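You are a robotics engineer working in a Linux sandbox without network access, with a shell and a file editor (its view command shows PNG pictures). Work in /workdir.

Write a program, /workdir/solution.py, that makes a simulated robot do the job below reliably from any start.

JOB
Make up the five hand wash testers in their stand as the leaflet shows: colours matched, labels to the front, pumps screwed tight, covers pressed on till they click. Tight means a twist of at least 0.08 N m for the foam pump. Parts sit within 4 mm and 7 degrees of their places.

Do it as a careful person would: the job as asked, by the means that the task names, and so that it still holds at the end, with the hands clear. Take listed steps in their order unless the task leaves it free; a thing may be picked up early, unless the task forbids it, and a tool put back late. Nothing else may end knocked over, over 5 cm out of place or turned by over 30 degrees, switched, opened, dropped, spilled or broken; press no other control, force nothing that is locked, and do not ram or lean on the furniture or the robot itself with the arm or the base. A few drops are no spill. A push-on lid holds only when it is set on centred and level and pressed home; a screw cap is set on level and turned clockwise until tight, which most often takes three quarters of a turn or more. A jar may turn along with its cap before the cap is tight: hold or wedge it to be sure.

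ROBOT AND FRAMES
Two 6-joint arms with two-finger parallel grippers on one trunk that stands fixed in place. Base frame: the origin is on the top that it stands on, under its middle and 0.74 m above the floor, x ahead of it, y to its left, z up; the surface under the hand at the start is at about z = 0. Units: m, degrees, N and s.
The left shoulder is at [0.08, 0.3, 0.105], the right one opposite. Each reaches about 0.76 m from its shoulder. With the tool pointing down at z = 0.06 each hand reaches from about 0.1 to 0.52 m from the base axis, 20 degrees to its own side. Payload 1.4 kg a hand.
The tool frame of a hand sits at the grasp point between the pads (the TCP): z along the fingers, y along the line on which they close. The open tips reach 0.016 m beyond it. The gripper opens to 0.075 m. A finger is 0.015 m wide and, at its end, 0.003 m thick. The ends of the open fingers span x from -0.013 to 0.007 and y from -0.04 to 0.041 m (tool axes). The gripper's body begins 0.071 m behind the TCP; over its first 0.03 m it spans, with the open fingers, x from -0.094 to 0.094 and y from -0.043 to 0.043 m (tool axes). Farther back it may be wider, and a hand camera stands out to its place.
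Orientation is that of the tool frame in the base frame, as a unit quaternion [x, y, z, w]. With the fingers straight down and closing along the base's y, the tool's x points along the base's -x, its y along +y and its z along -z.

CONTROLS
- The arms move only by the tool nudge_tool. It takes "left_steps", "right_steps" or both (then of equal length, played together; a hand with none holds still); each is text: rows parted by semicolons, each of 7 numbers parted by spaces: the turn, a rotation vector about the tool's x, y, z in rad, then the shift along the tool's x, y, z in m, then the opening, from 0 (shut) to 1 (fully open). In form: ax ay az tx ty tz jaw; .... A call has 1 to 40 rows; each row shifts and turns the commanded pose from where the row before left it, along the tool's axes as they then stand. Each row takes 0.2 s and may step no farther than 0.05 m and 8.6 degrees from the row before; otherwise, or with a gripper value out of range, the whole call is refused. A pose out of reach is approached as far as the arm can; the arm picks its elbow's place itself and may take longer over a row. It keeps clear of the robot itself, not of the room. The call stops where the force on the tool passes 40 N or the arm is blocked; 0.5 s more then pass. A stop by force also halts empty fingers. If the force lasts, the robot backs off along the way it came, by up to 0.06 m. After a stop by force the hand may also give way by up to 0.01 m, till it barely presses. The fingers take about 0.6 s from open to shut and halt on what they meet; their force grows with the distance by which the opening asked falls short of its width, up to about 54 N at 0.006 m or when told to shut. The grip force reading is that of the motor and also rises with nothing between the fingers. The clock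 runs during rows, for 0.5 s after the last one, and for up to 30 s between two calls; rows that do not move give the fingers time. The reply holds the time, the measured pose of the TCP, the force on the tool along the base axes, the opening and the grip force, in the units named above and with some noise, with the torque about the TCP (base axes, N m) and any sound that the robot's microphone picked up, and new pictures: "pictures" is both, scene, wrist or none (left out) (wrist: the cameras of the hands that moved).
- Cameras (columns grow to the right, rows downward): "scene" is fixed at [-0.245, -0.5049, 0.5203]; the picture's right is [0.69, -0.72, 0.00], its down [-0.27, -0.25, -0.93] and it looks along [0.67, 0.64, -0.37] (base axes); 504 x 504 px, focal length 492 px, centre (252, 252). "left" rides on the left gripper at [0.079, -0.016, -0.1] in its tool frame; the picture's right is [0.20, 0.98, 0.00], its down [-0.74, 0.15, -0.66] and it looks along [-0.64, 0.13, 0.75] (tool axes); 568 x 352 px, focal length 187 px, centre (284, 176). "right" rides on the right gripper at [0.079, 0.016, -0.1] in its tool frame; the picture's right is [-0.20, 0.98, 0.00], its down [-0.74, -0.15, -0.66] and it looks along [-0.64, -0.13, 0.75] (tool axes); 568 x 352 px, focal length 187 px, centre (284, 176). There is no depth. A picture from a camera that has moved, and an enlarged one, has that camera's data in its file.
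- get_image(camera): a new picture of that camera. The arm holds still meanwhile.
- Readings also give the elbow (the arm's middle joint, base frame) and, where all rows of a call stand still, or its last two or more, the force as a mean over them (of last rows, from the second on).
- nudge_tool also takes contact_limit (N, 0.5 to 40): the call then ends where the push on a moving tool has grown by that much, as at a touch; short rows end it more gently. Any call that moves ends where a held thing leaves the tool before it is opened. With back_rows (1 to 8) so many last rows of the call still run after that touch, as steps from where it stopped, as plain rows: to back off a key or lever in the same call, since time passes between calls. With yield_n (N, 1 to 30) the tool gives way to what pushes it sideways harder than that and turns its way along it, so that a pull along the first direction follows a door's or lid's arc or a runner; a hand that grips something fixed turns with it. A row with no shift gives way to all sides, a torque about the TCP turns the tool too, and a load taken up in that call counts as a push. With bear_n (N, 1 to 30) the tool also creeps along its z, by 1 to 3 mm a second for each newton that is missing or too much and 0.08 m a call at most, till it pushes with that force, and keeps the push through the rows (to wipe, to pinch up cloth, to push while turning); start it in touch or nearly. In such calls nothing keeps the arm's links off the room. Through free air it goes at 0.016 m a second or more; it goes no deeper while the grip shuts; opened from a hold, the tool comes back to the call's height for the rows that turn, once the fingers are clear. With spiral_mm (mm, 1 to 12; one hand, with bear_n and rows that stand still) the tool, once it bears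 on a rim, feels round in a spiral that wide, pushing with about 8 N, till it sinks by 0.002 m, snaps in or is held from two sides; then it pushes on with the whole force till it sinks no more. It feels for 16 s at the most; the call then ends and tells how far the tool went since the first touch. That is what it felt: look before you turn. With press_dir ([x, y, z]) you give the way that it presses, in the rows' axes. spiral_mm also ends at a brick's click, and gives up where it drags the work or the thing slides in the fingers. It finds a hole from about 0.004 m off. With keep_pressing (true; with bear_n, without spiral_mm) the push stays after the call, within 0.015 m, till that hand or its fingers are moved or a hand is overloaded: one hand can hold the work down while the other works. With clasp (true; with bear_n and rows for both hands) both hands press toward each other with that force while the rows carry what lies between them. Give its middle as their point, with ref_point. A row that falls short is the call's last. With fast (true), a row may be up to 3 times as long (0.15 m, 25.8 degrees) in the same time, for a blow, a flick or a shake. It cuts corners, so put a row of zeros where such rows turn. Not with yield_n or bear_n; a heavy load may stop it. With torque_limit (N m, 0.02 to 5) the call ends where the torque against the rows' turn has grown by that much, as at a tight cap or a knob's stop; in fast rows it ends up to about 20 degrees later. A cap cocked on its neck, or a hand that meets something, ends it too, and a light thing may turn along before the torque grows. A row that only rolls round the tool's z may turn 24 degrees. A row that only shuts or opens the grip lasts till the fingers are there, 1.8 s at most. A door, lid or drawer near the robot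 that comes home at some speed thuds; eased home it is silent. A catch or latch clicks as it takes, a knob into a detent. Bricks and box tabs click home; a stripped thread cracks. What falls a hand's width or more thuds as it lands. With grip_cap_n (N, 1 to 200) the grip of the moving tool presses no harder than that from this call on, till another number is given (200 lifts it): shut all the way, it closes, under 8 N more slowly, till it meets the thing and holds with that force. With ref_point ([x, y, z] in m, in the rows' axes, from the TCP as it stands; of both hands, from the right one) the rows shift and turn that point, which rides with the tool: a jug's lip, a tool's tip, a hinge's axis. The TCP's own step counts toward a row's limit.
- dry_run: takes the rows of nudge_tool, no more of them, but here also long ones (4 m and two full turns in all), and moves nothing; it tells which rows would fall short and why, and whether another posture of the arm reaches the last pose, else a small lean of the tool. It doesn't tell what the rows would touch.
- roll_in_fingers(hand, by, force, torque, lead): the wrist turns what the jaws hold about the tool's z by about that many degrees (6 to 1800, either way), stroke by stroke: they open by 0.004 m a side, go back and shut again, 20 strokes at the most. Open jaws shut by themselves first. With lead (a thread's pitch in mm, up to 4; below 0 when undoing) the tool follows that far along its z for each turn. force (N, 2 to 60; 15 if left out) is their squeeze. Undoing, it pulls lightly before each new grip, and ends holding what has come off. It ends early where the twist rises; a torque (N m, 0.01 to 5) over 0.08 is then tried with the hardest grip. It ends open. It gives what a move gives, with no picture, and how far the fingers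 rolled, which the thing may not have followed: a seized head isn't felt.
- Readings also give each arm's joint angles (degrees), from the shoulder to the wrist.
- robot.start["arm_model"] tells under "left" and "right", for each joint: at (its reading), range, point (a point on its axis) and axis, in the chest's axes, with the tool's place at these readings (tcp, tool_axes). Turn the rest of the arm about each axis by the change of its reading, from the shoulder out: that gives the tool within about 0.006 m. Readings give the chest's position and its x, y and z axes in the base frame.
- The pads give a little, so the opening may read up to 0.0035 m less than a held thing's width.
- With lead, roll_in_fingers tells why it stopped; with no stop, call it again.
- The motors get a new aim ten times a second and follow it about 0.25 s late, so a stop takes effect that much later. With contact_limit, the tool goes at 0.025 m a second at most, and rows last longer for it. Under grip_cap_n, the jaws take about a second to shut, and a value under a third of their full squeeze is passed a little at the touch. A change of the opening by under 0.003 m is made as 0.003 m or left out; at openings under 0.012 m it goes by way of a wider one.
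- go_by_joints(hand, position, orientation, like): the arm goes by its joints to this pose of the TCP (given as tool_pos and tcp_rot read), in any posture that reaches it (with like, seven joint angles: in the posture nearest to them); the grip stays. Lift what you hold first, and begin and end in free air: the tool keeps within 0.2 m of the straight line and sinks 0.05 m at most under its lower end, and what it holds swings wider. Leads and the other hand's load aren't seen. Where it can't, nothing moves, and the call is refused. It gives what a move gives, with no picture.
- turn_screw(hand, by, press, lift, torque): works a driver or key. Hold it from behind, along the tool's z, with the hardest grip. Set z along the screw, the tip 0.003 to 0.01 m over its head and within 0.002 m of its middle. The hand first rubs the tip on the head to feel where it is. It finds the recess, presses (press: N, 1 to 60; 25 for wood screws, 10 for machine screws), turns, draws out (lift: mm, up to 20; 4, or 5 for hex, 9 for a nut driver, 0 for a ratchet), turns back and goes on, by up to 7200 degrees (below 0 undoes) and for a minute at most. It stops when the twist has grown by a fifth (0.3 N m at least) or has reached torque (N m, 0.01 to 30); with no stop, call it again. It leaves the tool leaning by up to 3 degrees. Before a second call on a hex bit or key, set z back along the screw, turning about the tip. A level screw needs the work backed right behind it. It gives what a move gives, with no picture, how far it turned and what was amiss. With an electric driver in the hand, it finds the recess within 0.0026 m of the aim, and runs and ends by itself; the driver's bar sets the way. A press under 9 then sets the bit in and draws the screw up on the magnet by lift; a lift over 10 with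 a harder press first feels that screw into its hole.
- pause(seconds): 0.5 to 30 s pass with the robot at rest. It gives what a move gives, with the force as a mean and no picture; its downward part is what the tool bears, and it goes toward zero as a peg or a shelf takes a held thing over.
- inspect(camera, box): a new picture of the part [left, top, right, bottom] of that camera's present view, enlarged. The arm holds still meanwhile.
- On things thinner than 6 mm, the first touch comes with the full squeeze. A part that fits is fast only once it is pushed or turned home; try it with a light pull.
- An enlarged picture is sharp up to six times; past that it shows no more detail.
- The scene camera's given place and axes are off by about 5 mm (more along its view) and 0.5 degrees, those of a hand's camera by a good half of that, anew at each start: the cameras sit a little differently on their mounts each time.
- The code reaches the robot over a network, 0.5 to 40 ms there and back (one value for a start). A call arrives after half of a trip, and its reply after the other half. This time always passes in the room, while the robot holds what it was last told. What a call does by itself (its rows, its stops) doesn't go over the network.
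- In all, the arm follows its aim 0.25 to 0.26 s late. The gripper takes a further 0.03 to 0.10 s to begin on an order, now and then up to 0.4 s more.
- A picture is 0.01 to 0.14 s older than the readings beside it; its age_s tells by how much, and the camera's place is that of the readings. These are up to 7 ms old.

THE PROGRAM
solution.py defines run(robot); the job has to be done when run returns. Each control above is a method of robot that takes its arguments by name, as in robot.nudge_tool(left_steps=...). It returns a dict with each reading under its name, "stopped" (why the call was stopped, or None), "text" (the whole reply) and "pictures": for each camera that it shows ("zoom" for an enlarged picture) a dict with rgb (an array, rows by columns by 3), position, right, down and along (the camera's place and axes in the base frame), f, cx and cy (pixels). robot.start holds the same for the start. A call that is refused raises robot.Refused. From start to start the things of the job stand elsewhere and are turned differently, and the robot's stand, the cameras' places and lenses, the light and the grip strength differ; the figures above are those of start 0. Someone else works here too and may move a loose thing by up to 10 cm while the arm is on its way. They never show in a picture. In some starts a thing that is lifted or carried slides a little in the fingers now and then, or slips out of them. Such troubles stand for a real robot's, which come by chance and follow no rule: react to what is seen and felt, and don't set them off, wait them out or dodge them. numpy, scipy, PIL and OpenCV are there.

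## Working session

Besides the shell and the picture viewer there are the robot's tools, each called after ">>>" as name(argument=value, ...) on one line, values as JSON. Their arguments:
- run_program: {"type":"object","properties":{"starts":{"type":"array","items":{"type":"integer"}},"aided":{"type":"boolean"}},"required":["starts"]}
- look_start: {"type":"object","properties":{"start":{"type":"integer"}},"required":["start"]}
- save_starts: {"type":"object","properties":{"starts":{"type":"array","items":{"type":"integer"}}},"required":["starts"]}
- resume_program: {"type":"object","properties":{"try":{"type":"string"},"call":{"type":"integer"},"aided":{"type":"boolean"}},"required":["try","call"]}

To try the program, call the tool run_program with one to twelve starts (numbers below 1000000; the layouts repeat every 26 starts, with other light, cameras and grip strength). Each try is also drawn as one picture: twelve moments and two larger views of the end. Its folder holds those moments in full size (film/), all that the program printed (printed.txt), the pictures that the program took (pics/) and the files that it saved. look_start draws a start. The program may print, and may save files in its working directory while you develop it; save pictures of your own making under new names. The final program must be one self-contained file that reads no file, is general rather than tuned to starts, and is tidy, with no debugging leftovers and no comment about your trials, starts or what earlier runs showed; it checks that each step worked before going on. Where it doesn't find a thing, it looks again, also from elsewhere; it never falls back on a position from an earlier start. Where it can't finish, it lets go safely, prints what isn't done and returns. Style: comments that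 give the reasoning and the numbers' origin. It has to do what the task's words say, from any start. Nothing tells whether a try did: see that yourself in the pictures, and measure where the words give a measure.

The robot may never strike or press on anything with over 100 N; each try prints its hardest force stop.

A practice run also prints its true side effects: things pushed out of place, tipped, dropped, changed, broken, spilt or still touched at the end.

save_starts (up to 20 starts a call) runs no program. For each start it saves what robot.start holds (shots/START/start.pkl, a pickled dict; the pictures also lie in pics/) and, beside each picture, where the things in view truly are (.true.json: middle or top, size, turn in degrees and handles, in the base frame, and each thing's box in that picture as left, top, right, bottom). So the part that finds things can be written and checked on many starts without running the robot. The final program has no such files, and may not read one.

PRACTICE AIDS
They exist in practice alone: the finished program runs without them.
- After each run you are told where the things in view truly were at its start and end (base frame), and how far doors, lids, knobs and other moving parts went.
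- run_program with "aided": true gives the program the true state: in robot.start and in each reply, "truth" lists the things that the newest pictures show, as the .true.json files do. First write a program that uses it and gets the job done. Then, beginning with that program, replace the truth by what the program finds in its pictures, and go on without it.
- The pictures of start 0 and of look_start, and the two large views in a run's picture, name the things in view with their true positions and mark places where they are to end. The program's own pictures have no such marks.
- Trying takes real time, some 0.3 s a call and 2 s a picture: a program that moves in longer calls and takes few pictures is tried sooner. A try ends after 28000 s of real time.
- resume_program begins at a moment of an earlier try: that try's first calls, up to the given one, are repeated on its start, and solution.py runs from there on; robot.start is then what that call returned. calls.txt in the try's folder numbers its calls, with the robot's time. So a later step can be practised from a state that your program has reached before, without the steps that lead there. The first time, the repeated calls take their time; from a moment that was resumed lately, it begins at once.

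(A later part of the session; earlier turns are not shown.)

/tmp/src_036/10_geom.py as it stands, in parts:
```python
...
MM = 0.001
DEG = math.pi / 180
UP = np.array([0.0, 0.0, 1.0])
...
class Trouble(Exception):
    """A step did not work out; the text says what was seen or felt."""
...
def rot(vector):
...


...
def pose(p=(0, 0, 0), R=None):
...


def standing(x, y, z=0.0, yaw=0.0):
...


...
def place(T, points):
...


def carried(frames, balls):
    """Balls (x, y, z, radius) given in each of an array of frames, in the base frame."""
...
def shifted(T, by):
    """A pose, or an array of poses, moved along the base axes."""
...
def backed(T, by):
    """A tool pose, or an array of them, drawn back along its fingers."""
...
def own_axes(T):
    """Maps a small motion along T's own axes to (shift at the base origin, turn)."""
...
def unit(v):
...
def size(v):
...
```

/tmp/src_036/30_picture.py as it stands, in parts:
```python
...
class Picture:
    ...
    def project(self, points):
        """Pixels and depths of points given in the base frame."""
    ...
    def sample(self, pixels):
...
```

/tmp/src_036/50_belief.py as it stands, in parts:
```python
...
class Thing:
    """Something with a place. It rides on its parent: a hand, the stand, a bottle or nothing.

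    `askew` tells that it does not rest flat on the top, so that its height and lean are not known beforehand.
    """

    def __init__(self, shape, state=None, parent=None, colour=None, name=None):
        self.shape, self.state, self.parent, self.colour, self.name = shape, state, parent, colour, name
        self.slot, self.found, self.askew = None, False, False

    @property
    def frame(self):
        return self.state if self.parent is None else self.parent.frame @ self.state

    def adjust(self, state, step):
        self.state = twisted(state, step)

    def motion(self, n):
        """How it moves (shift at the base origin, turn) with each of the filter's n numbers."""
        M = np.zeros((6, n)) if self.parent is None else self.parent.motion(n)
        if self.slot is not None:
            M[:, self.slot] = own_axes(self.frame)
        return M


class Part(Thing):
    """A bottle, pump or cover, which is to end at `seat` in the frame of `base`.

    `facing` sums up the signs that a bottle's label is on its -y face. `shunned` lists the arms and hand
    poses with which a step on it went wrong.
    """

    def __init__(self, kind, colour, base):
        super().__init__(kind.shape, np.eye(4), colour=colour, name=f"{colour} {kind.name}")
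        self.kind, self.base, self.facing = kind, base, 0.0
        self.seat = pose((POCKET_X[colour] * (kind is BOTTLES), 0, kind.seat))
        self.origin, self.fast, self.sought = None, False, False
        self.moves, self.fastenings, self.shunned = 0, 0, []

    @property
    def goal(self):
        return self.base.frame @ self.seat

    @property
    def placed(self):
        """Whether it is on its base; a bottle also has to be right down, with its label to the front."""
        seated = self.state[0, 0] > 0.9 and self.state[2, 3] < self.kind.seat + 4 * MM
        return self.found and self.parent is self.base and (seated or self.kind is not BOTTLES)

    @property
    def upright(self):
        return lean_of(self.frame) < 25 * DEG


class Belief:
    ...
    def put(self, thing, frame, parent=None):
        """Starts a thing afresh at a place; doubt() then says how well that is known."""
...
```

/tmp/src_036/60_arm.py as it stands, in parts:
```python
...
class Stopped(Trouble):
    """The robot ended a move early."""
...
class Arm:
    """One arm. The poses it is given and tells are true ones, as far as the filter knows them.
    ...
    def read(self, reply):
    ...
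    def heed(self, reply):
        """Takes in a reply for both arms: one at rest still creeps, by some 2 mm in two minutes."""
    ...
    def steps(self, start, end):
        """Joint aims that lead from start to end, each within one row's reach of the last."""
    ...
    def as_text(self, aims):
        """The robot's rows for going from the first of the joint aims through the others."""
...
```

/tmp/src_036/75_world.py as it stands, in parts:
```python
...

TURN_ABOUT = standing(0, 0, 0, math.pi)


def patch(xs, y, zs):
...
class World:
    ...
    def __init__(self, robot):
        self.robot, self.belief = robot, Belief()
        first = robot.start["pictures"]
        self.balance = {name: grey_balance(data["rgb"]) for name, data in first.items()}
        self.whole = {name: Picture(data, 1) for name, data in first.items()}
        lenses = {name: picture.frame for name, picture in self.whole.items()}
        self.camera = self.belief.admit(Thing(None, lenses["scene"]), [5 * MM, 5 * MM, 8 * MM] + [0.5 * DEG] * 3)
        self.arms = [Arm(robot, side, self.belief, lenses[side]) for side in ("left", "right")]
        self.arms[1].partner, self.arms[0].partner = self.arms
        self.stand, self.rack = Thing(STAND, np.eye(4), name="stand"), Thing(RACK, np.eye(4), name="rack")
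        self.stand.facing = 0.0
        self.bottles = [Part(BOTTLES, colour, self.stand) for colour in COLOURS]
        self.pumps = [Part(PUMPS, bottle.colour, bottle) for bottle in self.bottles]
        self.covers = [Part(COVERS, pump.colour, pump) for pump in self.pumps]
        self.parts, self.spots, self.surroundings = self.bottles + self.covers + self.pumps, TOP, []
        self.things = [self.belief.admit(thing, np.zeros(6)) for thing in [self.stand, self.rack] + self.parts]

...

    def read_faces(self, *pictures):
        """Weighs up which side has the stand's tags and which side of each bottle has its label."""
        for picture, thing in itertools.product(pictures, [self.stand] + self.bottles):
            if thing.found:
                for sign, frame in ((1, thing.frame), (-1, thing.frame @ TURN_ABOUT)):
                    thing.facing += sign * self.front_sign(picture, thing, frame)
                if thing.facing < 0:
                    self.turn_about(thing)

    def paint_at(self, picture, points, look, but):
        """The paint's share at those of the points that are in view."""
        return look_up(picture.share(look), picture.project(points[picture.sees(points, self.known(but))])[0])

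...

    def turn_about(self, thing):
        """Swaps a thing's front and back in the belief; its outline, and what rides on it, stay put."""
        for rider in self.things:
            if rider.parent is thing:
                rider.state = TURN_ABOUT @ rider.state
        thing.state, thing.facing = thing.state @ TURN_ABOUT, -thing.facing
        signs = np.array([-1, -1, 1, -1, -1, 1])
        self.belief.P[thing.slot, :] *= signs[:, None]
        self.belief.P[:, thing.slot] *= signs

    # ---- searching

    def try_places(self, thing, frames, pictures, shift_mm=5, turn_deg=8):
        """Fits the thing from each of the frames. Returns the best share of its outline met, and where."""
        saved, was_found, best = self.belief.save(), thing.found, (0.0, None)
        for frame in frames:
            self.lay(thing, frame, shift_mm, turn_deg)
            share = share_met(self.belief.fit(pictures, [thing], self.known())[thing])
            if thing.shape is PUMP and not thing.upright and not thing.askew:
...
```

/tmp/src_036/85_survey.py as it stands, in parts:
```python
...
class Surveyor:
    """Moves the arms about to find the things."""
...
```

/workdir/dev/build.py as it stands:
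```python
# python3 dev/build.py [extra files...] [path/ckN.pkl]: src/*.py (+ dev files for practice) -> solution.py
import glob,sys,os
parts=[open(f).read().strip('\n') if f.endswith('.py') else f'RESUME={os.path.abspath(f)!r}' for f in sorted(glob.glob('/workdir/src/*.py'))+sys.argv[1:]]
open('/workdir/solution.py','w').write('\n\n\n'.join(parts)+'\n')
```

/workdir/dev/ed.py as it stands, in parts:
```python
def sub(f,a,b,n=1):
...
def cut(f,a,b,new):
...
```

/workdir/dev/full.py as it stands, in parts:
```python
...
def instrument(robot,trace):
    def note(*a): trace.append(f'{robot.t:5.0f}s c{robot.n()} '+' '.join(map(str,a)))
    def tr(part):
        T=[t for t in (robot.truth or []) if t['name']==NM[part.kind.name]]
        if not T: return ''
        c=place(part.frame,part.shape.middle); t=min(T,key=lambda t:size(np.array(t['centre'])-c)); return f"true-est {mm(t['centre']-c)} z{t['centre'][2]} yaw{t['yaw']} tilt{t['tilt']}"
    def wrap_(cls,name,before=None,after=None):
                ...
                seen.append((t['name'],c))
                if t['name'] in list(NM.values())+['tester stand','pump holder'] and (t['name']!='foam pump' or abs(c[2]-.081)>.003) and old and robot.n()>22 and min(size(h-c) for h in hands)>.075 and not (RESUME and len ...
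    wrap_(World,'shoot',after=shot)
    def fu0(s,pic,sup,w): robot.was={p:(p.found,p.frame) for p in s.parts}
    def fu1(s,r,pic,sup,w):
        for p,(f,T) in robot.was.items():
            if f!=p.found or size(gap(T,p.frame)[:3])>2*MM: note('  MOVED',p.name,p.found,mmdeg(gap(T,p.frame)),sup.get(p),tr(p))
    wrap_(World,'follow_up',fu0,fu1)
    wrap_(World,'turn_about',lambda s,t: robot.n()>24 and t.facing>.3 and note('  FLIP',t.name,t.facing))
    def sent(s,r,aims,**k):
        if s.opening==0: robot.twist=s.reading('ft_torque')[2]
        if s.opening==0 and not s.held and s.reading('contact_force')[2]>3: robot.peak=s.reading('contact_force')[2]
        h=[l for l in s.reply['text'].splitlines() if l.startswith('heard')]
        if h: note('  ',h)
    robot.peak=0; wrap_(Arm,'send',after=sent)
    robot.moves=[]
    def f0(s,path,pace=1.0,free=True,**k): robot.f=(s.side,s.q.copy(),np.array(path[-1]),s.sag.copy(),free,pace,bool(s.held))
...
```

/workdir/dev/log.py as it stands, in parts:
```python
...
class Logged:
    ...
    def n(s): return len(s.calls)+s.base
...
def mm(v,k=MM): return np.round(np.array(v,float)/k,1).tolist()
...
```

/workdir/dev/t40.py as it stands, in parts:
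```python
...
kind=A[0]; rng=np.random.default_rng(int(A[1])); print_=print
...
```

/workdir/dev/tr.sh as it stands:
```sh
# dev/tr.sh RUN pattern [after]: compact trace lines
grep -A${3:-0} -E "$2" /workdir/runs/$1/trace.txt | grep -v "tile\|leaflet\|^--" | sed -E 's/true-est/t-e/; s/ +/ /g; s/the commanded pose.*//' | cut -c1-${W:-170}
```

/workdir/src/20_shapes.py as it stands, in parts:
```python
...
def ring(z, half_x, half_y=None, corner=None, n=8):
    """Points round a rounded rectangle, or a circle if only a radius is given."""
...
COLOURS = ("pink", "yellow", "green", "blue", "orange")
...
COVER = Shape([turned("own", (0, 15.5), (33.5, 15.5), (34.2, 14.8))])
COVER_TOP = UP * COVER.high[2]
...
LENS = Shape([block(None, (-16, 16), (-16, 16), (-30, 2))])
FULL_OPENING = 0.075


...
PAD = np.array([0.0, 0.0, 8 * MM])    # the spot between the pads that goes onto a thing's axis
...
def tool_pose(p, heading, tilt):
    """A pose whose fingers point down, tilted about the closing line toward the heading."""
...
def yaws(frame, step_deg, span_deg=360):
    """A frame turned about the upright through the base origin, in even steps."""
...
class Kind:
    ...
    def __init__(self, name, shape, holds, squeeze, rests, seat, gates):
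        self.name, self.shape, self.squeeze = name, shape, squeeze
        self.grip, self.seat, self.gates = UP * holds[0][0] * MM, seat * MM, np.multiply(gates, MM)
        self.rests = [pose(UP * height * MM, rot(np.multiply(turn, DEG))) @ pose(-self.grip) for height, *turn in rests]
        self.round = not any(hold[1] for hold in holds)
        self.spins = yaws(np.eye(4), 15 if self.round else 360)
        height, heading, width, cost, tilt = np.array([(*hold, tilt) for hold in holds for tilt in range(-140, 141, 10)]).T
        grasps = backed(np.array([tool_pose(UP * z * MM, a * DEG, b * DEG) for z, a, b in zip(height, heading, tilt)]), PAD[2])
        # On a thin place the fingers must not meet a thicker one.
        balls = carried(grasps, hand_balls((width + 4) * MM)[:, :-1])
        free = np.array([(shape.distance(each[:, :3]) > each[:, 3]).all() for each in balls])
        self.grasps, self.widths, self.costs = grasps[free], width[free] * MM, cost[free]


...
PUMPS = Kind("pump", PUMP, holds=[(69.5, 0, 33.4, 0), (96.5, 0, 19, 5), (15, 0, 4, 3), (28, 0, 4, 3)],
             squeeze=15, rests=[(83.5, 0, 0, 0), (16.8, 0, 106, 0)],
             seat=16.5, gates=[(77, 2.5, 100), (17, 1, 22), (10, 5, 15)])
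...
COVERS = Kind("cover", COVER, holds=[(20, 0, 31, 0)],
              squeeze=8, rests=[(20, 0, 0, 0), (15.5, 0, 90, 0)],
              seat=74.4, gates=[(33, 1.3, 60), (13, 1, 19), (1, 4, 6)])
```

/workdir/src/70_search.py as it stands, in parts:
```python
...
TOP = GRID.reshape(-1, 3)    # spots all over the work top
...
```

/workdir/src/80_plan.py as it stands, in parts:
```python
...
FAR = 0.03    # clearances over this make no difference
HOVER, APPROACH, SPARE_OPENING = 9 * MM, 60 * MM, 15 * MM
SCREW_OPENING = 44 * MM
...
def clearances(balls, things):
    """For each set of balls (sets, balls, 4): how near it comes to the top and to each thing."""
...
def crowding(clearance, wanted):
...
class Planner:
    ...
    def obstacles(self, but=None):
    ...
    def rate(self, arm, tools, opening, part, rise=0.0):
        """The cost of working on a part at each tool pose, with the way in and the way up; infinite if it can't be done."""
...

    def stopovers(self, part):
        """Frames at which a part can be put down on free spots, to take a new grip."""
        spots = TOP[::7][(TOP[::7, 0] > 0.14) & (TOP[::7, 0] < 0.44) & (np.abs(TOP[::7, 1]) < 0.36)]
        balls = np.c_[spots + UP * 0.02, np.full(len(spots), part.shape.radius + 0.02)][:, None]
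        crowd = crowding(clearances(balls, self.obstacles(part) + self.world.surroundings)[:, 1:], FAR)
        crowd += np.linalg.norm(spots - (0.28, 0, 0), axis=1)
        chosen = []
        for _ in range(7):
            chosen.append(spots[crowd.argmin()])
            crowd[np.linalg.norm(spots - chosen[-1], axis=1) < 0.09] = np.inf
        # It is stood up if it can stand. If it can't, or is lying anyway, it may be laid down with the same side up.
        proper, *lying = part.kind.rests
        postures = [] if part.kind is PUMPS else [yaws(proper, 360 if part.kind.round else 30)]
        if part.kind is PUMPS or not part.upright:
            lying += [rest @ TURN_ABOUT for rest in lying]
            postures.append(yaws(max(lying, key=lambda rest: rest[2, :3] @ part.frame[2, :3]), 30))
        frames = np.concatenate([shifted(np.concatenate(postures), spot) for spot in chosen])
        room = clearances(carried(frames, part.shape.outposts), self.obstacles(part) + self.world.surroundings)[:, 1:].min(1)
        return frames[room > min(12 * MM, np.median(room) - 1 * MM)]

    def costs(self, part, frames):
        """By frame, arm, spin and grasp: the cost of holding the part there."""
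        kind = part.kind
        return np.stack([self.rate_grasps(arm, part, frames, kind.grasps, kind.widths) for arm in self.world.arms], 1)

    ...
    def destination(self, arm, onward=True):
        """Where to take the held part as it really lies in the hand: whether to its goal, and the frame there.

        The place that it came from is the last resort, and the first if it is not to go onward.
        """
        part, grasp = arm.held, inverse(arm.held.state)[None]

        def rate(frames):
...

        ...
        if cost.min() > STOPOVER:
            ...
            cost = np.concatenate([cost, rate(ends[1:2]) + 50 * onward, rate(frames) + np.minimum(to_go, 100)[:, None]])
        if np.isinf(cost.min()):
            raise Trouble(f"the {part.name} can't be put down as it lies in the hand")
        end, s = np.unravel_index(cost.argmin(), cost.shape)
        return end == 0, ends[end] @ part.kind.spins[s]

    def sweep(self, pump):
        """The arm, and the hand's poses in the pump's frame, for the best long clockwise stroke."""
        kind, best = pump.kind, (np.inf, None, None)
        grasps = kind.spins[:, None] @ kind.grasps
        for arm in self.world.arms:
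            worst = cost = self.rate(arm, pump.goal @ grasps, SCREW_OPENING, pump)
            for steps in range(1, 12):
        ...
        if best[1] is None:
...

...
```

```bash
cd /workdir && grep -c "can't be put down" runs/0[23]*/trace.txt | grep -v ":0"; python3 - <<'EOF'
exec(open('dev/ed.py').read())
sub('75_world.py','''TURN_ABOUT = standing(0, 0, 0, math.pi)
''','''TURN_ABOUT = standing(0, 0, 0, math.pi)
END_OVER = pose(COVER_TOP, rot((math.pi, 0, 0)))
''')
cut('75_world.py','    def read_faces','    def paint_at','''    def read_faces(self, *pictures):
        """Weighs up what outlines don't tell: where the stand has its tags, a bottle its label, a cover its shut end."""
        for picture, thing in itertools.product(pictures, [self.stand] + self.bottles + self.covers):
            if thing.found:
                sign, reverse = (self.top_sign, END_OVER) if thing.shape is COVER else (self.front_sign, TURN_ABOUT)
                thing.facing += sign(picture, thing, thing.frame) - sign(picture, thing, thing.frame @ reverse)
                if thing.facing < 0:
                    self.reverse(thing, reverse)

''')
cut('75_world.py','    def turn_about','    # ---- searching','''    def top_sign(self, picture, cover, frame):
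        """Above 0 if the upper end, with the cover at frame, is evenly lit; below 0 if it is darker inside its rim."""
        to_eye = picture.frame[:3, 3] - place(frame, COVER_TOP)
        squarely = unit(to_eye) @ frame[:3, 2]
        rings = place(frame, [ring(0, radius, n=4) + COVER_TOP for radius in (6, 10, 13, 13.7, 14.4, 15.1)])
        paint = self.paint_at(picture, rings[3], cover.colour, but=cover) if squarely > 0.3 else []
        if len(paint) < 14 or np.mean(paint) < 0.5:
            return 0.0
        # An open end's rim is brighter than its middle by a fifth or more. A view counts fully from 1 px a mm.
        colour = np.log(np.ptp(picture.sample(picture.project(rings)[0]), axis=2) + 4)
        rim = np.median(colour[2:].max(0) - colour[:2].mean(0))
        return np.clip(0.12 - rim, -0.5, 0.15) * min(squarely * picture.f * MM / size(to_eye), 1)

    def reverse(self, thing, half_turn):
        """Gives a thing half a turn in the belief; its outline, and what rides on it, stay put."""
        for rider in self.things:
            if rider.parent is thing:
                rider.state = half_turn @ rider.state
        thing.state, thing.origin, thing.facing = thing.state @ half_turn, thing.origin @ half_turn, -thing.facing
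        P, M = self.belief.P, own_axes(half_turn)
        P[thing.slot, :] = M @ P[thing.slot, :]
        P[:, thing.slot] = P[:, thing.slot] @ M.T

''')
sub('75_world.py','''        self.stand.facing = 0.0
        self.bottles''','''        self.bottles''')
sub('50_belief.py','''    `askew` tells that it does not rest flat on the top, so that its height and lean are not known beforehand.
''','''    `askew` tells that it does not rest flat on the top, so that its height and lean are not known beforehand.
    `facing` sums up the signs that it is believed the right way round. `origin` is where it was last taken from.
''')
sub('50_belief.py','''        self.slot, self.found, self.askew = None, False, False
''','''        self.slot, self.found, self.askew, self.facing, self.origin = None, False, False, 0.0, state
''')
sub('50_belief.py','''    `facing` sums up the signs that a bottle's label is on its -y face. `shunned` lists the arms and hand
    poses with which a step on it went wrong.
''','''    `shunned` lists the arms and hand poses with which a step on it went wrong.
''')
sub('50_belief.py','''        self.kind, self.base, self.facing = kind, base, 0.0
''','''        self.kind, self.base = kind, base
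''')
sub('50_belief.py','''        self.origin, self.fast, self.sought = None, False, False
''','''        self.fast, self.sought = False, False
''')
cut('80_plan.py','    def stopovers','    def costs','''    def on_free_spots(self, part, postures):
        """Frames at which a part in one of these postures can be put down well clear of other things."""
        things = self.obstacles(part) + self.world.surroundings
        spots = TOP[::7][(TOP[::7, 0] > 0.14) & (TOP[::7, 0] < 0.44) & (np.abs(TOP[::7, 1]) < 0.36)]
        balls = np.c_[spots + UP * 0.02, np.full(len(spots), part.shape.radius + 0.02)][:, None]
        crowd = crowding(clearances(balls, things)[:, 1:], FAR) + np.linalg.norm(spots - (0.28, 0, 0), axis=1)
        chosen = []
        for _ in range(7):
            chosen.append(spots[crowd.argmin()])
            crowd[np.linalg.norm(spots - chosen[-1], axis=1) < 0.09] = np.inf
        frames = np.concatenate([shifted(postures, spot) for spot in chosen])
        room = clearances(carried(frames, part.shape.outposts), things)[:, 1:].min(1)
        return frames[room > min(12 * MM, np.median(room) - 1 * MM)]

    def stopovers(self, part):
        """Where a part can be put down for a new grip: standing if it can stand, else or if fallen, lying the same side up."""
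        proper, *lying = part.kind.rests
        postures = [] if part.kind is PUMPS else [yaws(proper, 360 if part.kind.round else 30)]
        if part.kind is PUMPS or not part.upright:
            lying += [rest @ TURN_ABOUT for rest in lying]
            postures.append(yaws(max(lying, key=lambda rest: rest[2, :3] @ part.frame[2, :3]), 30))
        return self.on_free_spots(part, np.concatenate(postures))

''')
cut('80_plan.py','''        if np.isinf(cost.min()):
            raise Trouble(f"the {part.name} can't be put down''','''    def sweep''','''        if np.isinf(cost.min()):
            # It has swung too far in the fingers to be set down flat, so it is lowered as it hangs.
            hanging = pose(R=part.frame[:3, :3]) @ pose(-part.shape.middle)
            frames = self.on_free_spots(part, yaws(shifted(hanging, -UP * place(hanging, part.shape.corners)[:, 2].min()), 30))
            ends, cost = np.concatenate([ends, frames]), np.concatenate([cost, rate(frames)])
        if np.isinf(cost.min()):
            raise Trouble(f"the {part.name} can't be put down as it lies in the hand")
        end, s = np.unravel_index(cost.argmin(), cost.shape)
        return end == 0, ends[end] @ part.kind.spins[s]

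''')
s=open('dev/full.py').read().replace("wrap_(World,'turn_about',lambda s,t: robot.n()>24 and t.facing>.3 and note('  FLIP',t.name,t.facing))","wrap_(World,'reverse',lambda s,t,h: robot.n()>31 and note('  FLIP',t.name,round(t.facing,2),tr(t) if t is not s.stand else ''))")
open('dev/full.py','w').write(s)
EOF
cat dev/t40.py; grep -n "turn_about" -r src dev/*.py | head
```

```text
# offline: random drops; is there a plan?
import sys; A=sys.argv[1:]; sys.argv=sys.argv[:1]
exec(open('/workdir/dev/plan2.py').read())
def why(S,arm,part,frame,n=12):
    P=S.planner; k=part.kind; tools=((frame@k.spins)[:,None]@k.grasps); op=np.broadcast_to(np.minimum(k.widths+SPARE_OPENING,FULL_OPENING),tools.shape[:2]).ravel(); G=np.tile(k.grasps,(len(k.spins),1,1)); tools=tools.reshape(-1,4,4)
    rise=P.rise(part,frame); q=arm.solve(np.array([tools,backed(tools,APPROACH/3),backed(tools,APPROACH),shifted(tools,UP*rise)])); room=arm.chain.room(q); things=P.obstacles(part); names=['top']+[t.name or 'fixed%d'%P.fixed.index(t) for t in things]
    ok=np.flatnonzero((room.min(0)>-.3)&(tools[:,2,2]<-.25)&(np.abs(tools[:,2,1])<.3)); rows=[]
    H=np.array([clearances(arm.balls(e[ok],op[ok]),things) for e in q])
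    for j,i in enumerate(ok):
        e,c=np.unravel_index(H[:,j].argmin(),H[:,j].shape); w=room[:,i].argmin(); jj=np.minimum(q[w,i]-arm.chain.low,arm.chain.high-q[w,i]).argmin()
        rows.append((min(H[:,j].min()/MM,room[:,i].min()/DEG-2),f'z{place(G[i],PAD)[2]/MM:.0f} tilt{tilt(tools[i])} toward{math.atan2(tools[i,1,2],tools[i,0,2])/DEG:.0f} xz{tools[i,2,0]:.1f} hard{H[e,j,c]/MM:.0f} {names[c]}@{e} room{room[w,i]/DEG:.0f} j{jj+1}@{w}'))
    for r in sorted(rows,reverse=True)[:n]: print('   ',r[1])
kind=A[0]; rng=np.random.default_rng(int(A[1])); print_=print
for n in range(int(A[2])):
    i=rng.choice([1,2,4,5,6,8,9,11,13,14,15,19,20,24]); out=[]; S=build(i); W=S.world; P=S.planner
    order={'b':0,'p':1,'c':2,'u':2}[kind]; groups=[W.bottles,W.pumps,W.covers]
    for g in groups[:order]:
        for p in g: W.stack(p,np.eye(4)); p.fast=True
    g=list(groups[order]); rng.shuffle(g); part=g[0]
    for p in g[1:1+rng.integers(5)]: W.stack(p,np.eye(4)); p.fast=True
    a,b=part.frame[:3,3],part.goal[:3,3]
    while True:
        c=(a+(b-a)*rng.uniform()+rng.normal(size=3)*.05)*(1,1,0); rest=part.kind.rests[1+(kind=='b' and rng.uniform()<.2)]
        if kind=='u': rest=pose(UP*.0342,rot((0,math.pi,0)))
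        T=standing(*c,rng.uniform(0,7))@shifted(rest,-place(rest,part.shape.middle)*(1,1,0))
        if kind=='b' and rng.uniform()<.5: T=T@TURN_ABOUT
        pts=np.vstack([part.shape.outposts,(part.shape.outposts+np.r_[part.shape.middle,0])/2,[np.r_[part.shape.middle,.012]]])
        if clearances(carried(T[None],pts),P.obstacles(part)+W.surroundings)[0,1:].min()>0: break
    W.lay(part,T,1,1); t=time.time()
    def print(*a): out.append('<<'+str(a[0])[:12]+'>>')
    if len(A)>3 and str(n) not in A[3:]: print=print_; continue
    if len(A)>3: print=print_; why(S,W.arms[0],part,T,5); why(S,W.arms[1],part,T,3); print('take',(P.costs(part,T[None])[0]).min((1,2)),'goal',P.costs(part,part.goal[None])[0].min((1,2)))
    try: S.work_through([part])
    except Trouble as e: print(e)
    print=print_
    near=clearances(carried(T[None],pts),P.obstacles(part)+W.surroundings)[0,1:]; k=near.argmin(); L=P.obstacles(part)+W.surroundings
    print(i,'OK' if S.done(part) else 'FAIL','%.0fs'%(time.time()-t),np.round(c[:2]/MM).astype(int),'neck %.0f'%(math.atan2(T[1,2],T[0,2])/DEG),'near',L[k].name or k-len(L),'%.0f'%(near[k]/MM),*[o.split('[')[0] if o[0] in 'bpc' else '>' if o[0]=='-' else o for o in out],flush=True)
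```

```bash
cd /workdir && cat dev/plan2.py | head -50; sed -i 's/^kind=A\[0\]/if "EXTRA" in os.environ: exec(open(os.environ["EXTRA"]).read())\nkind=A[0]/' dev/t40.py; cat > /tmp/x_end.py <<'EOF'
g=backed(np.array([tool_pose(COVER.middle,0,t*DEG)@standing(0,0,0,math.pi/2) for t in (-90,90)]),PAD[2])
COVERS.grasps=np.concatenate([COVERS.grasps,g]); COVERS.widths=np.r_[COVERS.widths,.0342,.0342]; COVERS.costs=np.r_[COVERS.costs,3,3]
EOF
(timeout 550 python3 dev/t40.py c 1 60 > /tmp/c_a.txt 2>&1 & EXTRA=/tmp/x_end.py timeout 550 python3 dev/t40.py c 1 60 > /tmp/c_b.txt 2>&1; wait); for f in a b; do echo $f $(grep -c OK /tmp/c_$f.txt) $(grep -c FAIL /tmp/c_$f.txt); grep -n FAIL /tmp/c_$f.txt | cut -c1-110; done
```

```text
# offline: the whole job on an ideal robot, from survey beliefs (beliefs/bN.pkl) or true layouts
exec(open('/workdir/dev/rp.py').read()); exec(open('/workdir/dev/log.py').read())
from lay import truth
class R:
    class Refused(Exception): pass
def build(i):
    if os.path.exists(f'/workdir/beliefs/b{i}.pkl'):
        S=load_checkpoint(f'/workdir/beliefs/b{i}.pkl',R); S.__dict__.setdefault('parked',{a:a.eased(own_side(a,*PARKED)) for a in S.arms}); return S
    R.start=pickle.load(open(f'/workdir/shots/{i}/start.pkl','rb')); S=Job(R); W=S.world; T=truth(i)
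    def of(n): return [t for t in T if t['name']==n]
    s=of('tester stand')[0]; W.lay(W.stand,standing(*s['centre'][:2],0,s['yaw']*DEG),1,1)
    for p,t in zip(W.bottles,of('tester bottle')): W.lay(p,standing(*t['centre'][:2],0,t['yaw']*DEG),1,1)
    for p,t in zip(W.covers,of('pump cover')): W.lay(p,standing(*t['centre'][:2]),1,1)
    up=[t for t in of('foam pump') if t['tilt']<20]
    for p,t in zip(W.pumps,up): W.lay(p,standing(*t['centre'][:2],.014),1,1)
    if len(up)>=2:
        sp=np.array([t['centre'] for t in up])*(1,1,0); al=np.linalg.svd(sp-sp.mean(0))[2][0]; al*=np.sign(al[1]); top=sp[np.argmax(sp[:,1])]
        W.lay(W.rack,standing(*(top-al*.1),math.atan2(al[1],al[0])),1,1)
    global wall_seam
    wall_seam=lambda p,y: min(w for w in (.443,.493,.543,.62) if w>y+.018)
    S.planner.fence_in([])
    for a in S.arms: send(a,[S.parked[a]])
    return S
def send(s,aims,**k):
    q=s.aim=np.array(aims[-1]); T=s.chain.forward(q); r=dict(s.reply,stopped='torque' if 'torque_limit' in k else None); s.sag=np.zeros(6); s.sounds+='snap'*(s.held is None)
    r.update({f'{s.side}_joint angles':np.insert(np.degrees(q),2,0),f'{s.side}_tool_pos':T[:3,3],f'{s.side}_tcp_rot':to_quaternion(T[:3,:3]),f'{s.side}_width':s.opening or (OUT.width if s.held or OUT.taking else 0)}); s.read(r)
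Arm.send=send; Arm.learn_aim=Arm.rehearse=lambda *s:None
Job.look=Job.look_round=lambda *a,**k:None; Job.examine=lambda *a,**k:1.0
def measure(s,arm,p,g): s.world.stack(p,np.eye(4)); return 0
Job.measure=measure
class OUT: width=0; taking=False
def tilt(T): return round(math.degrees(math.acos(min(1,-T[2,2]))))
def hook(cls,name,pre=None,post=None):
    f=getattr(cls,name)
    def g(s,*a,**k):
        if pre: pre(s,*a,**k)
        r=f(s,*a,**k)
        if post: post(s,r,*a,**k)
        return r
    setattr(cls,name,g)
def t0(s,p,c):
    OUT.width=c.width; OUT.taking=True; T=p.frame@c.grasp; OUT.t=time.time()
    B=c.arm.balls(c.arm.solve(T)[None],c.width+SPARE_OPENING); hard=clearances(B,s.planner.obstacles(p)).min(); soft=clearances(B,s.world.surroundings)[0,1:]
    out.append(f"{p.kind.name[0]}{c.arm.side[0]}{c.cost:.1f}"+(f"[w{c.width/MM:.0f} z{place(c.grasp,PAD)[2]/MM:.0f} t{tilt(T)} roll{T[2,1]:.2f} hard{hard/MM:.0f} soft{np.round(soft/MM).astype(int)}]" if c.cost>2.5 else ''))
hook(Handler,'take',t0,lambda *a: setattr(OUT,'taking',False))
hook(Planner,'destination',post=lambda s,r,arm,*c,**k: out.append(f"->{mm(place(r[1],arm.held.kind.grip)[:2])}") if not r[0] else tilt(r[1]@inverse(arm.held.state))>35 and out.append(f"home t{tilt(r[1]@inverse(arm.held.state))}"))
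hook(Planner,'sweep',post=lambda s,r,p: out.append(f"s{len(r[1])}"))
for i in map(int,sys.argv[1:]):
    out=[]; print_=print; S=build(i); t=time.time()
    def print(*a): out.append('<<'+str(a[0])+'>>')
a 50 10
6:14 FAIL 1s [313 255] neck -25 near green cover 6 <<no hand can >>
7:24 FAIL 1s [219 240] neck -1 near stand 15 <<no hand can >>
19:9 FAIL 1s [225 399] neck -120 near -6 27 <<no hand can >>
24:4 FAIL 1s [421  70] neck -160 near rack 5 <<no hand can >>
27:4 FAIL 1s [416 129] neck -160 near yellow cover 7 <<no hand can >>
43:20 FAIL 1s [362 100] neck -84 near stand 10 <<no hand can >>
50:5 FAIL 1s [150 236] neck 81 near -8 6 <<no hand can >>
51:19 FAIL 1s [352 276] neck 114 near stand 5 <<no hand can >>
56:14 FAIL 1s [301 217] neck 57 near pink cover 1 <<no hand can >>
59:20 FAIL 1s [488  39] neck -158 near rack 1 <<no hand can >>
b 59 1
50:5 FAIL 1s [150 236] neck 81 near -8 6 <<no hand can >>
```

```bash
cd /workdir && python3 - <<'EOF'
exec(open('dev/ed.py').read())
cut('20_shapes.py','''        height, heading, width, cost, tilt = np.array''','''        # On a thin place''','''        holds = [(tool_pose(UP * height * MM, heading * DEG, tilt * DEG), width, cost)
                 for height, heading, width, cost in holds for tilt in range(-140, 141, 10)]
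        if shape.high[2] < FULL_OPENING - SPARE_OPENING:
            # One this short can be taken by its two ends, if it has rolled against something.
            holds += [(tool_pose(shape.middle, 0, tilt * DEG) @ standing(0, 0, 0, 90 * DEG), shape.high[2] / MM, 3) for tilt in (-90, 90)]
        grasps, width, cost = map(np.array, zip(*holds))
        grasps = backed(grasps, PAD[2])
''')
sub('20_shapes.py','FULL_OPENING = 0.075\n','FULL_OPENING, SPARE_OPENING = 75 * MM, 15 * MM\n')
sub('80_plan.py','HOVER, APPROACH, SPARE_OPENING = 9 * MM, 60 * MM, 15 * MM','HOVER, APPROACH = 9 * MM, 60 * MM')
EOF
(timeout 550 python3 dev/t40.py u 1 50 > /tmp/c_a.txt 2>&1 & timeout 550 python3 dev/t40.py b 5 60 > /tmp/c_b.txt 2>&1; wait); for f in a b; do echo $f $(grep -c OK /tmp/c_$f.txt) $(grep -c FAIL /tmp/c_$f.txt); grep -n FAIL /tmp/c_$f.txt | cut -c1-130; done; head -5 /tmp/c_a.txt
```

```text
a 39 11
4:6 FAIL 1s [213 308] neck -48 near stand 30 <<no hand can >>
6:14 FAIL 1s [313 255] neck -25 near green cover 8 <<no hand can >>
15:20 FAIL 1s [361 243] neck -117 near stand 7 <<no hand can >>
27:1 FAIL 1s [410 227] neck 107 near pink cover 3 <<no hand can >>
28:2 FAIL 1s [348 214] neck -109 near stand 30 <<no hand can >>
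35:8 FAIL 1s [365 211] neck 169 near stand 6 <<no hand can >>
36:1 FAIL 1s [397 164] neck -137 near yellow cover 2 <<no hand can >>
40:19 FAIL 1s [364 287] neck -48 near stand 22 <<no hand can >>
43:13 FAIL 1s [179  64] neck -29 near stand 30 <<no hand can >>
46:11 FAIL 1s [396 262] neck 135 near green cover 30 <<no hand can >>
48:24 FAIL 1s [339 102] neck 80 near stand 3 <<no hand can >>
b 51 9
3:14 FAIL 1s [224 390] neck 61 near -6 16 <<no hand can >>
4:9 FAIL 2s [346 233] neck 178 near green cover 17 <<no hand can >>
6:15 FAIL 2s [160 382] neck -137 near -8 1 <<no hand can >>
12:1 FAIL 2s [458  92] neck 100 near blue cover 5 <<no hand can >>
15:6 FAIL 2s [316 -32] neck -60 near stand 2 <<no hand can >>
22:2 FAIL 14s [354  91] neck 141 near blue cover 11 bl19.3 > bl8.5 > bl0.2 <<the left arm>>
27:15 FAIL 2s [186 374] neck -147 near stand 2 <<no hand can >>
35:2 FAIL 3s [350  80] neck -42 near blue cover 7 <<no hand can >>
38:6 FAIL 2s [166 261] neck -119 near stand 2 <<no hand can >>
9 OK 5s [272 191] neck -140 near stand 30 cl14.0 > cr4.3 home t50
24 OK 5s [361  39] neck 54 near stand 25 cl13.8 > cl3.9 home t70
11 OK 4s [444 143] neck -69 near stand 30 cl13.0 > cr3.0 home t60
6 FAIL 1s [213 308] neck -48 near stand 30 <<no hand can >>
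8 OK 3s [415 200] neck -17 near stand 30 cr16.6 > cl3.4 home t50
```

```bash
cd /workdir && for r in 036_start88 036_start89 028_start27 028_start39; do echo == $r; grep -B3 -A2 "left the tool" runs/$r/trace.txt | grep -v "shift\|^--" | sed -E 's/true-est/t-e/; s/ +/ /g; s/the commanded pose.*//' | cut -c1-150; done
```

```text
== 036_start88
 159s c92 held 31.6 share 0.74 0.0 0.6 1.0 / -0.2 -0.1 0.2 t-e [1.1, -2.6, 0.3] z0.059 yaw-4.0 tilt0
 159s c92 to home tilt 10
 165s c97 !! send the left arm stopped: stopped in row 5 (left hand): the held thing left the tool; 
 166s c99 TRUE NEW tester bottle [341.0, 359.0, 16.0] -130.0 90
 166s c99 TRUE NEW pump cover [326.0, 304.0, 17.0] 71.0 0
 909s c645 fast True
 909s c645 TAKE pink pump left cost 3.5 w 33 tilt 30 lean 0 facing 0.0 [442.0, -71.4, 14.6] t-e [2.9, -0.5, -0.4] z0.065 yaw-90.0 tilt0
 933s c666 !! send the left arm stopped: stopped in row 6 (left hand): the held thing left the tool; 
 944s c676 LOOKED ROUND from 667 ['pink pump'] [] [('pink pump', True, [443.0, -72.1, 13.8], 0, 't-e [2.1, -0.7, 0.4] z0.065 yaw-85.0 tilt0')]
 944s c676 TAKE pink pump left cost 4.1 w 33 tilt 40 lean 0 facing 0.0 [443.0, -72.1, 13.8] t-e [2.1, -0.7, 0.4] z0.065 yaw-85.0 tilt0
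 968s c693 !! send the left arm stopped: stopped in row 7 (left hand): the held thing left the tool; 
 969s c697 LOOKED ROUND from 694 ['pink pump'] [] [('pink pump', True, [442.3, -70.5, 14.4], 0, 't-e [1.8, -0.5, -0.2] z0.065 yaw-86.0 tilt0')]
 969s c697 TAKE pink pump left cost 3.9 w 33 tilt 40 lean 0 facing 0.0 [442.3, -70.5, 14.4] t-e [1.8, -0.5, -0.2] z0.065 yaw-86.0 tilt0
== 036_start89
 264s c242 held 45.7 share 0.81 -0.5 0.1 0.3 / 0.9 -0.2 0.1 t-e [-1.3, 0.6, 0.8] z0.057 yaw120.0 tilt1
 264s c242 to ('stopover', [170.0, -20.0, 0.0], 0) tilt 30
 272s c247 !! send the left arm stopped: stopped in row 6 (left hand): the held thing left the tool; 
 273s c249 TRUE NEW tester bottle [485.0, 364.0, 16.0] 123.0 90
 279s c255 LOOKED ROUND from 248 ['blue bottle'] [] [('blue bottle', True, [522.5, 385.5, 16.0], 90, 't-e [-0.9, 1.5, 0.0] z0.016 yaw123.0 tilt90')]
== 028_start27
 462s c332 slid 2.2 1.0 -2.1 / 1.7 0.6 3.4 share 0.6 t-e [1.5, 6.1, 0.5] z0.041 yaw133.0 tilt90
 462s c332 held 32.0 share 0.6 2.6 2.0 -2.3 / 1.7 0.7 3.4 t-e [1.5, 6.1, 0.5] z0.041 yaw133.0 tilt90
 462s c332 to ('stopover', [206.0, 196.0, 0.0], 0) tilt 39
 470s c333 !! send the left arm stopped: stopped in row 26 (left hand): the held thing left the tool; 
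 472s c334 TAKE yellow pump right cost 13.1 w 4 tilt 30 lean 106 facing 0.0 [555.7, -239.9, 35.4] t-e [-0.7, 2.3, 0.3] z0.022 yaw-121.0 tilt106
 495s c338 TRUE NEW tester bottle [216.0, 51.0, 16.0] 28.0 90
== 028_start39
 130s c75 !! send the left arm stopped: stopped in row 5 (left hand): the force on the tool passed its limit at 49 N (the readings are from after the 
 135s c78 TAKE yellow bottle left cost 2.8 w 46 tilt 20 lean 0 facing 15.7 [420.4, 412.9, -0.3] t-e [-1.4, -5.7, 1.1] z0.044 yaw-83.0 tilt0
 156s c90 !! take the fingers did not close on the yellow bottle
 158s c94 !! send the left arm stopped: stopped in row 3 (left hand): the held thing left the tool; 
 163s c98 TRUE NEW tester bottle [418.0, 401.0, 44.0] -77.0 0
 163s c99 LOOKED ROUND from 97 [] [('yellow', 0.0)] []
```

View /workdir/dev/m.png

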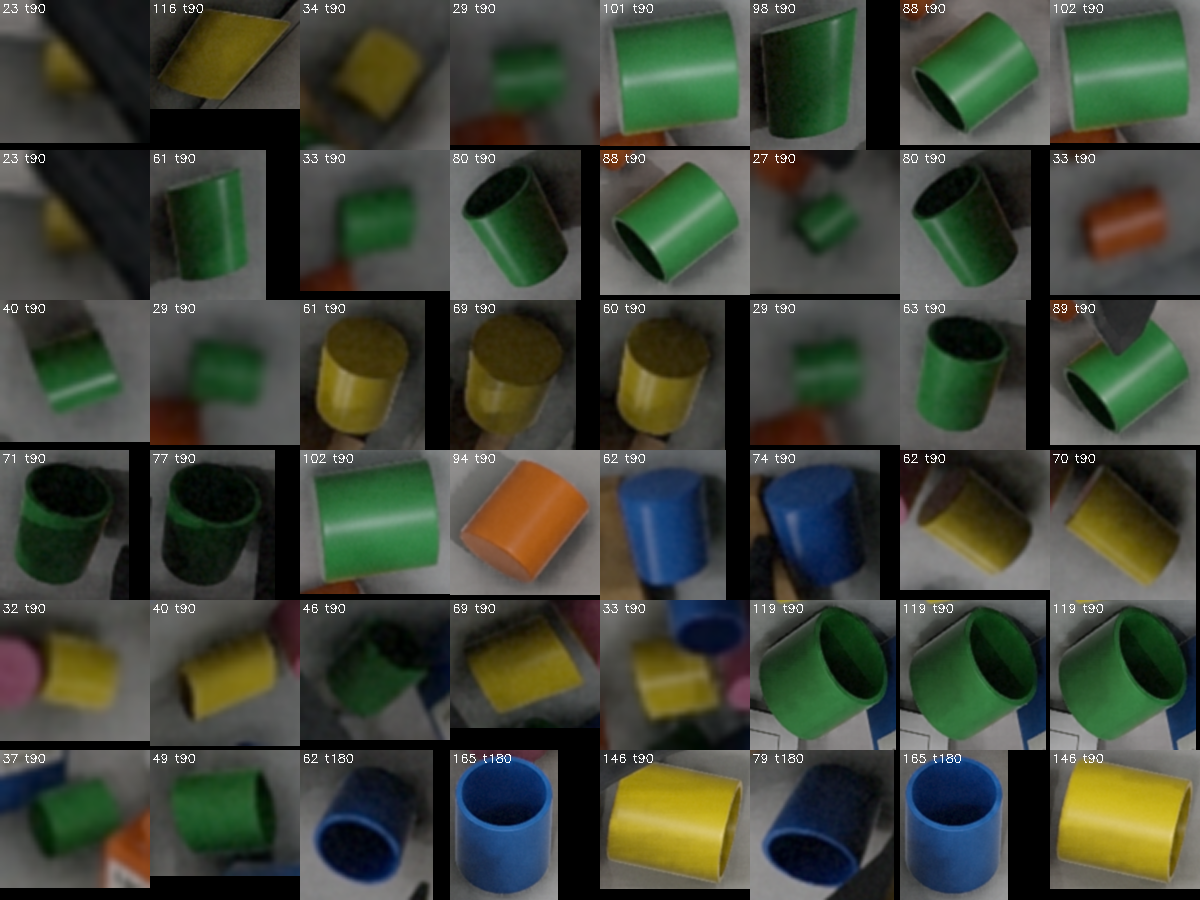

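View /workdir/dev/m2.png

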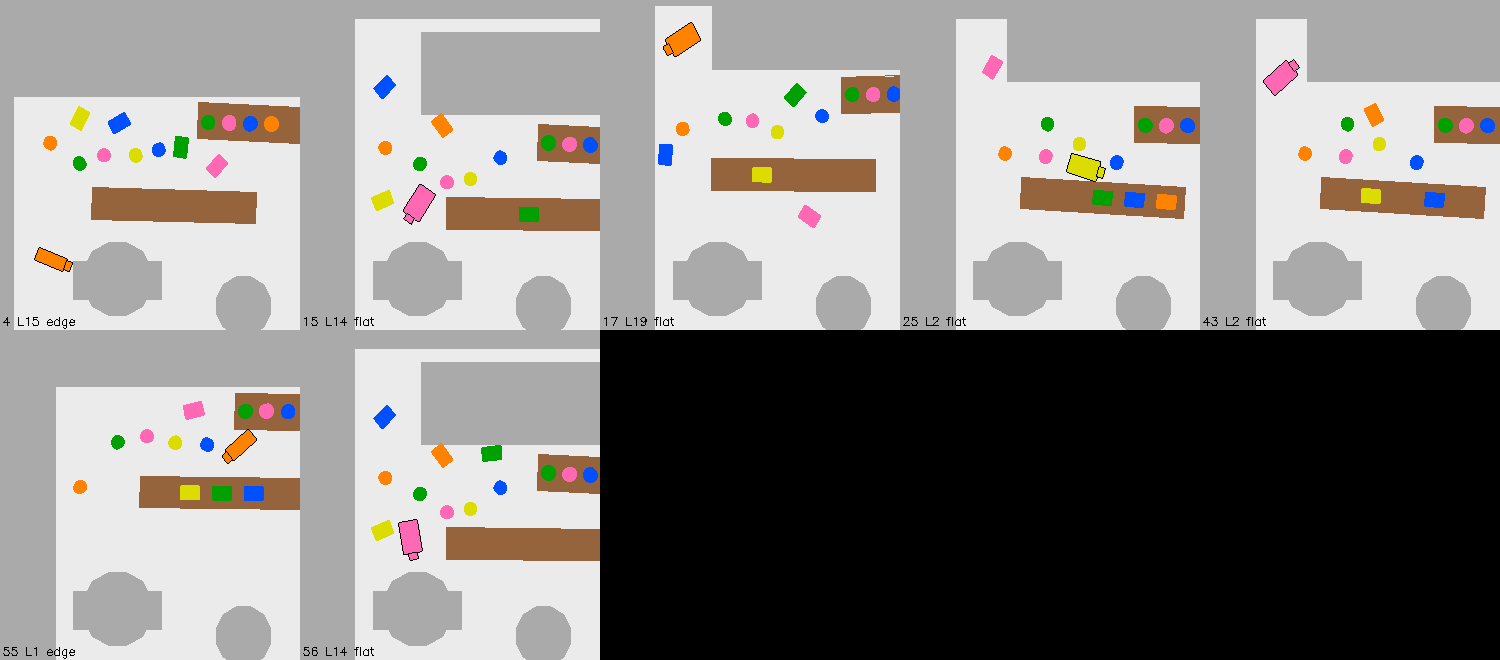

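```bash
cd /workdir && cut -c1-120 /tmp/c_a.txt /tmp/c_b.txt
```

```text
0 L 9 False 7s <<no hand can bring the >> <<no hand can bring the >> <<no hand can bring the >>
13 L 4 False 9s <<no hand can bring the >> <<no hand can bring the >> <<no hand can bring the >>
19 L 6 False 6s <<no hand can bring the >> <<no hand can bring the >> <<no hand can bring the >>
20 L 19 False 7s <<no hand can bring the >> <<no hand can bring the >> <<no hand can bring the >>
40 L 9 False 7s <<no hand can bring the >> <<no hand can bring the >> <<no hand can bring the >>
45 L 1 False 8s <<no hand can bring the >> <<no hand can bring the >> <<no hand can bring the >>
4 L 15 False 7s <<no hand can bring the >> <<no hand can bring the >> <<no hand can bring the >>
15 L 14 False 4s <<no hand can bring the >> <<no hand can bring the >> <<no hand can bring the >>
17 L 19 False 8s <<no hand can bring the >> <<no hand can bring the >> <<no hand can bring the >>
25 L 2 False 7s <<no hand can bring the >> <<no hand can bring the >> <<no hand can bring the >>
43 L 2 False 8s <<no hand can bring the >> <<no hand can bring the >> <<no hand can bring the >>
55 L 1 False 9s <<no hand can bring the >> <<no hand can bring the >> <<no hand can bring the >>
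56 L 14 False 5s <<no hand can bring the >> <<no hand can bring the >> <<no hand can bring the >>
ok 53 of 60
```

```bash
cd /workdir && cat dev/m5.py; cat > dev/m8.py <<'EOF'
# practice only: opens the jaws during some carries
DROP={'bottle':2,'pump':1,'cover':2}; _D={'travel':False}
_send=Arm.send; _travel=Surveyor.travel
def _tr(s,arm,*a,**k):
    if 'rng' not in _D:
        rng=_D['rng']=np.random.default_rng(int(s.world.robot.start['pictures']['scene']['rgb'].sum()))
        _D['set']={f'{c} {kind}' for kind,n in DROP.items() for c in rng.permutation(COLOURS)[:n]}
    _D['travel']=arm
    try: return _travel(s,arm,*a,**k)
    finally: _D['travel']=None
def _sd(s,aims,**k):
    p=s.held
    if p is not None and _D['travel'] is s and p.name in _D['set'] and len(aims)>6:
        _D['set'].discard(p.name); n=_D['rng'].integers(2,min(len(aims)-3,9)); path=[s.aim]
        for a in aims[:n+3]: path+=s.steps(path[-1],a)
        (key,text),=s.as_text(path).items()
        rows=[r if i<n else ' '.join(r.split()[:6]+[str(min(1,(s.width+.008)/.075))]) for i,r in enumerate(text.split('; '))]
        s.heed(s.robot.nudge_tool(**{key:'; '.join(rows)},pictures='none')); s.aim,s.aim_known=s.q,False
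        raise Stopped(f'DROP {p.name}')
    return _send(s,aims,**k)
Arm.send=_sd; Surveyor.travel=_tr
EOF
cat > /tmp/m8all.py <<'EOF'
DROP={'bottle':5,'pump':5,'cover':5}
EOF
python3 dev/build.py dev/log.py dev/full.py dev/m5.py dev/m8.py /tmp/m8all.py && python3 -c "import solution"
```

```text
def MAIN(J):
    if RESUME: return J.work(),J.finish()
    J.first_survey(); W=J.world; k=min(range(5),key=lambda k:J.planner.carry(W.bottles[k]).cost)
    W.bottles,W.pumps,W.covers=[[g[k]] for g in (W.bottles,W.pumps,W.covers)]
    J.work(); J.finish()
```

>>> run_program(starts=[120], aided=true)

```text
start 120: the program ran to its end; ended at 825 s after 617 calls; force stops 0; side effects: none; picture: runs/038_start120/film.png
truly, at the start (base frame, m): tester stand middle [0.242, 0.087, 0.017], turned -104.0 degrees; tester bottle middle [0.481, 0.092, 0.044], turned 16.0 degrees; tester bottle middle [0.448, 0.333, 0.044], turned -100.0 degrees; tester bottle middle [0.225, -0.229, 0.044], turned -146.0 degrees; tester bottle middle [0.533, 0.333, 0.044], turned 143.0 degrees; tester bottle middle [0.445, 0.251, 0.044], turned 144.0 degrees; foam pump middle [0.457, -0.08, 0.065], turned -98.0 degrees; pump cover middle [0.414, 0.189, 0.017], turned 87.0 degrees; foam pump middle [0.436, -0.229, 0.065], turned -48.0 degrees; pump cover middle [0.36, 0.223, 0.017], turned -65.0 degrees; foam pump middle [0.464, -0.031, 0.065], turned 2.0 degrees; pump cover middle [0.361, 0.329, 0.017], turned 89.0 degrees; foam pump middle [0.45, -0.13, 0.065], turned 52.0 degrees; pump cover middle [0.368, 0.053, 0.017], turned -93.0 degrees; foam pump middle [0.443, -0.179, 0.065], turned 102.0 degrees; pump cover middle [0.292, 0.356, 0.017], turned -123.0 degrees
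truly, at the end (base frame, m): tester stand middle [0.242, 0.087, 0.017], turned -104.0 degrees; tester bottle middle [0.481, 0.092, 0.044], turned 16.0 degrees; tester bottle middle [0.261, 0.16, 0.052], turned -104.0 degrees; tester bottle middle [0.225, -0.229, 0.044], turned -146.0 degrees; tester bottle middle [0.533, 0.333, 0.044], turned 143.0 degrees; tester bottle middle [0.486, 0.227, 0.044], turned -179.0 degrees; foam pump middle [0.457, -0.08, 0.065], turned -98.0 degrees; pump cover middle [0.464, 0.148, 0.017], turned 67.0 degrees; foam pump middle [0.261, 0.16, 0.075], turned -65.0 degrees; pump cover middle [0.445, 0.222, 0.017], turned 141.0 degrees; foam pump middle [0.464, -0.031, 0.065], turned 2.0 degrees; pump cover middle [0.361, 0.329, 0.017], turned 89.0 degrees; foam pump middle [0.45, -0.13, 0.065], turned 52.0 degrees; pump cover middle [0.368, 0.053, 0.017], turned -93.0 degrees; foam pump middle [0.443, -0.179, 0.065], turned 102.0 degrees; pump cover middle [0.292, 0.356, 0.017], turned -123.0 degrees
DROP yellow bottle
DROP yellow pump
DROP yellow cover
no hand can bring the yellow cover to its place
no hand can bring the yellow cover to its place
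no hand can bring the yellow cover to its place
no hand can bring the yellow cover to its place
no hand can bring the yellow cover to its place
no hand can bring the yellow cover to its place
no hand can bring the yellow cover to its place
no hand can bring the yellow cover to its place
Not done: pink bottle, green bottle, blue bottle, orange bottle, pink cover, yellow cover, green cover, blue cover, orange cover, pink pump, green pump, blue pump, orange pump
cpu 158 wall 741
```

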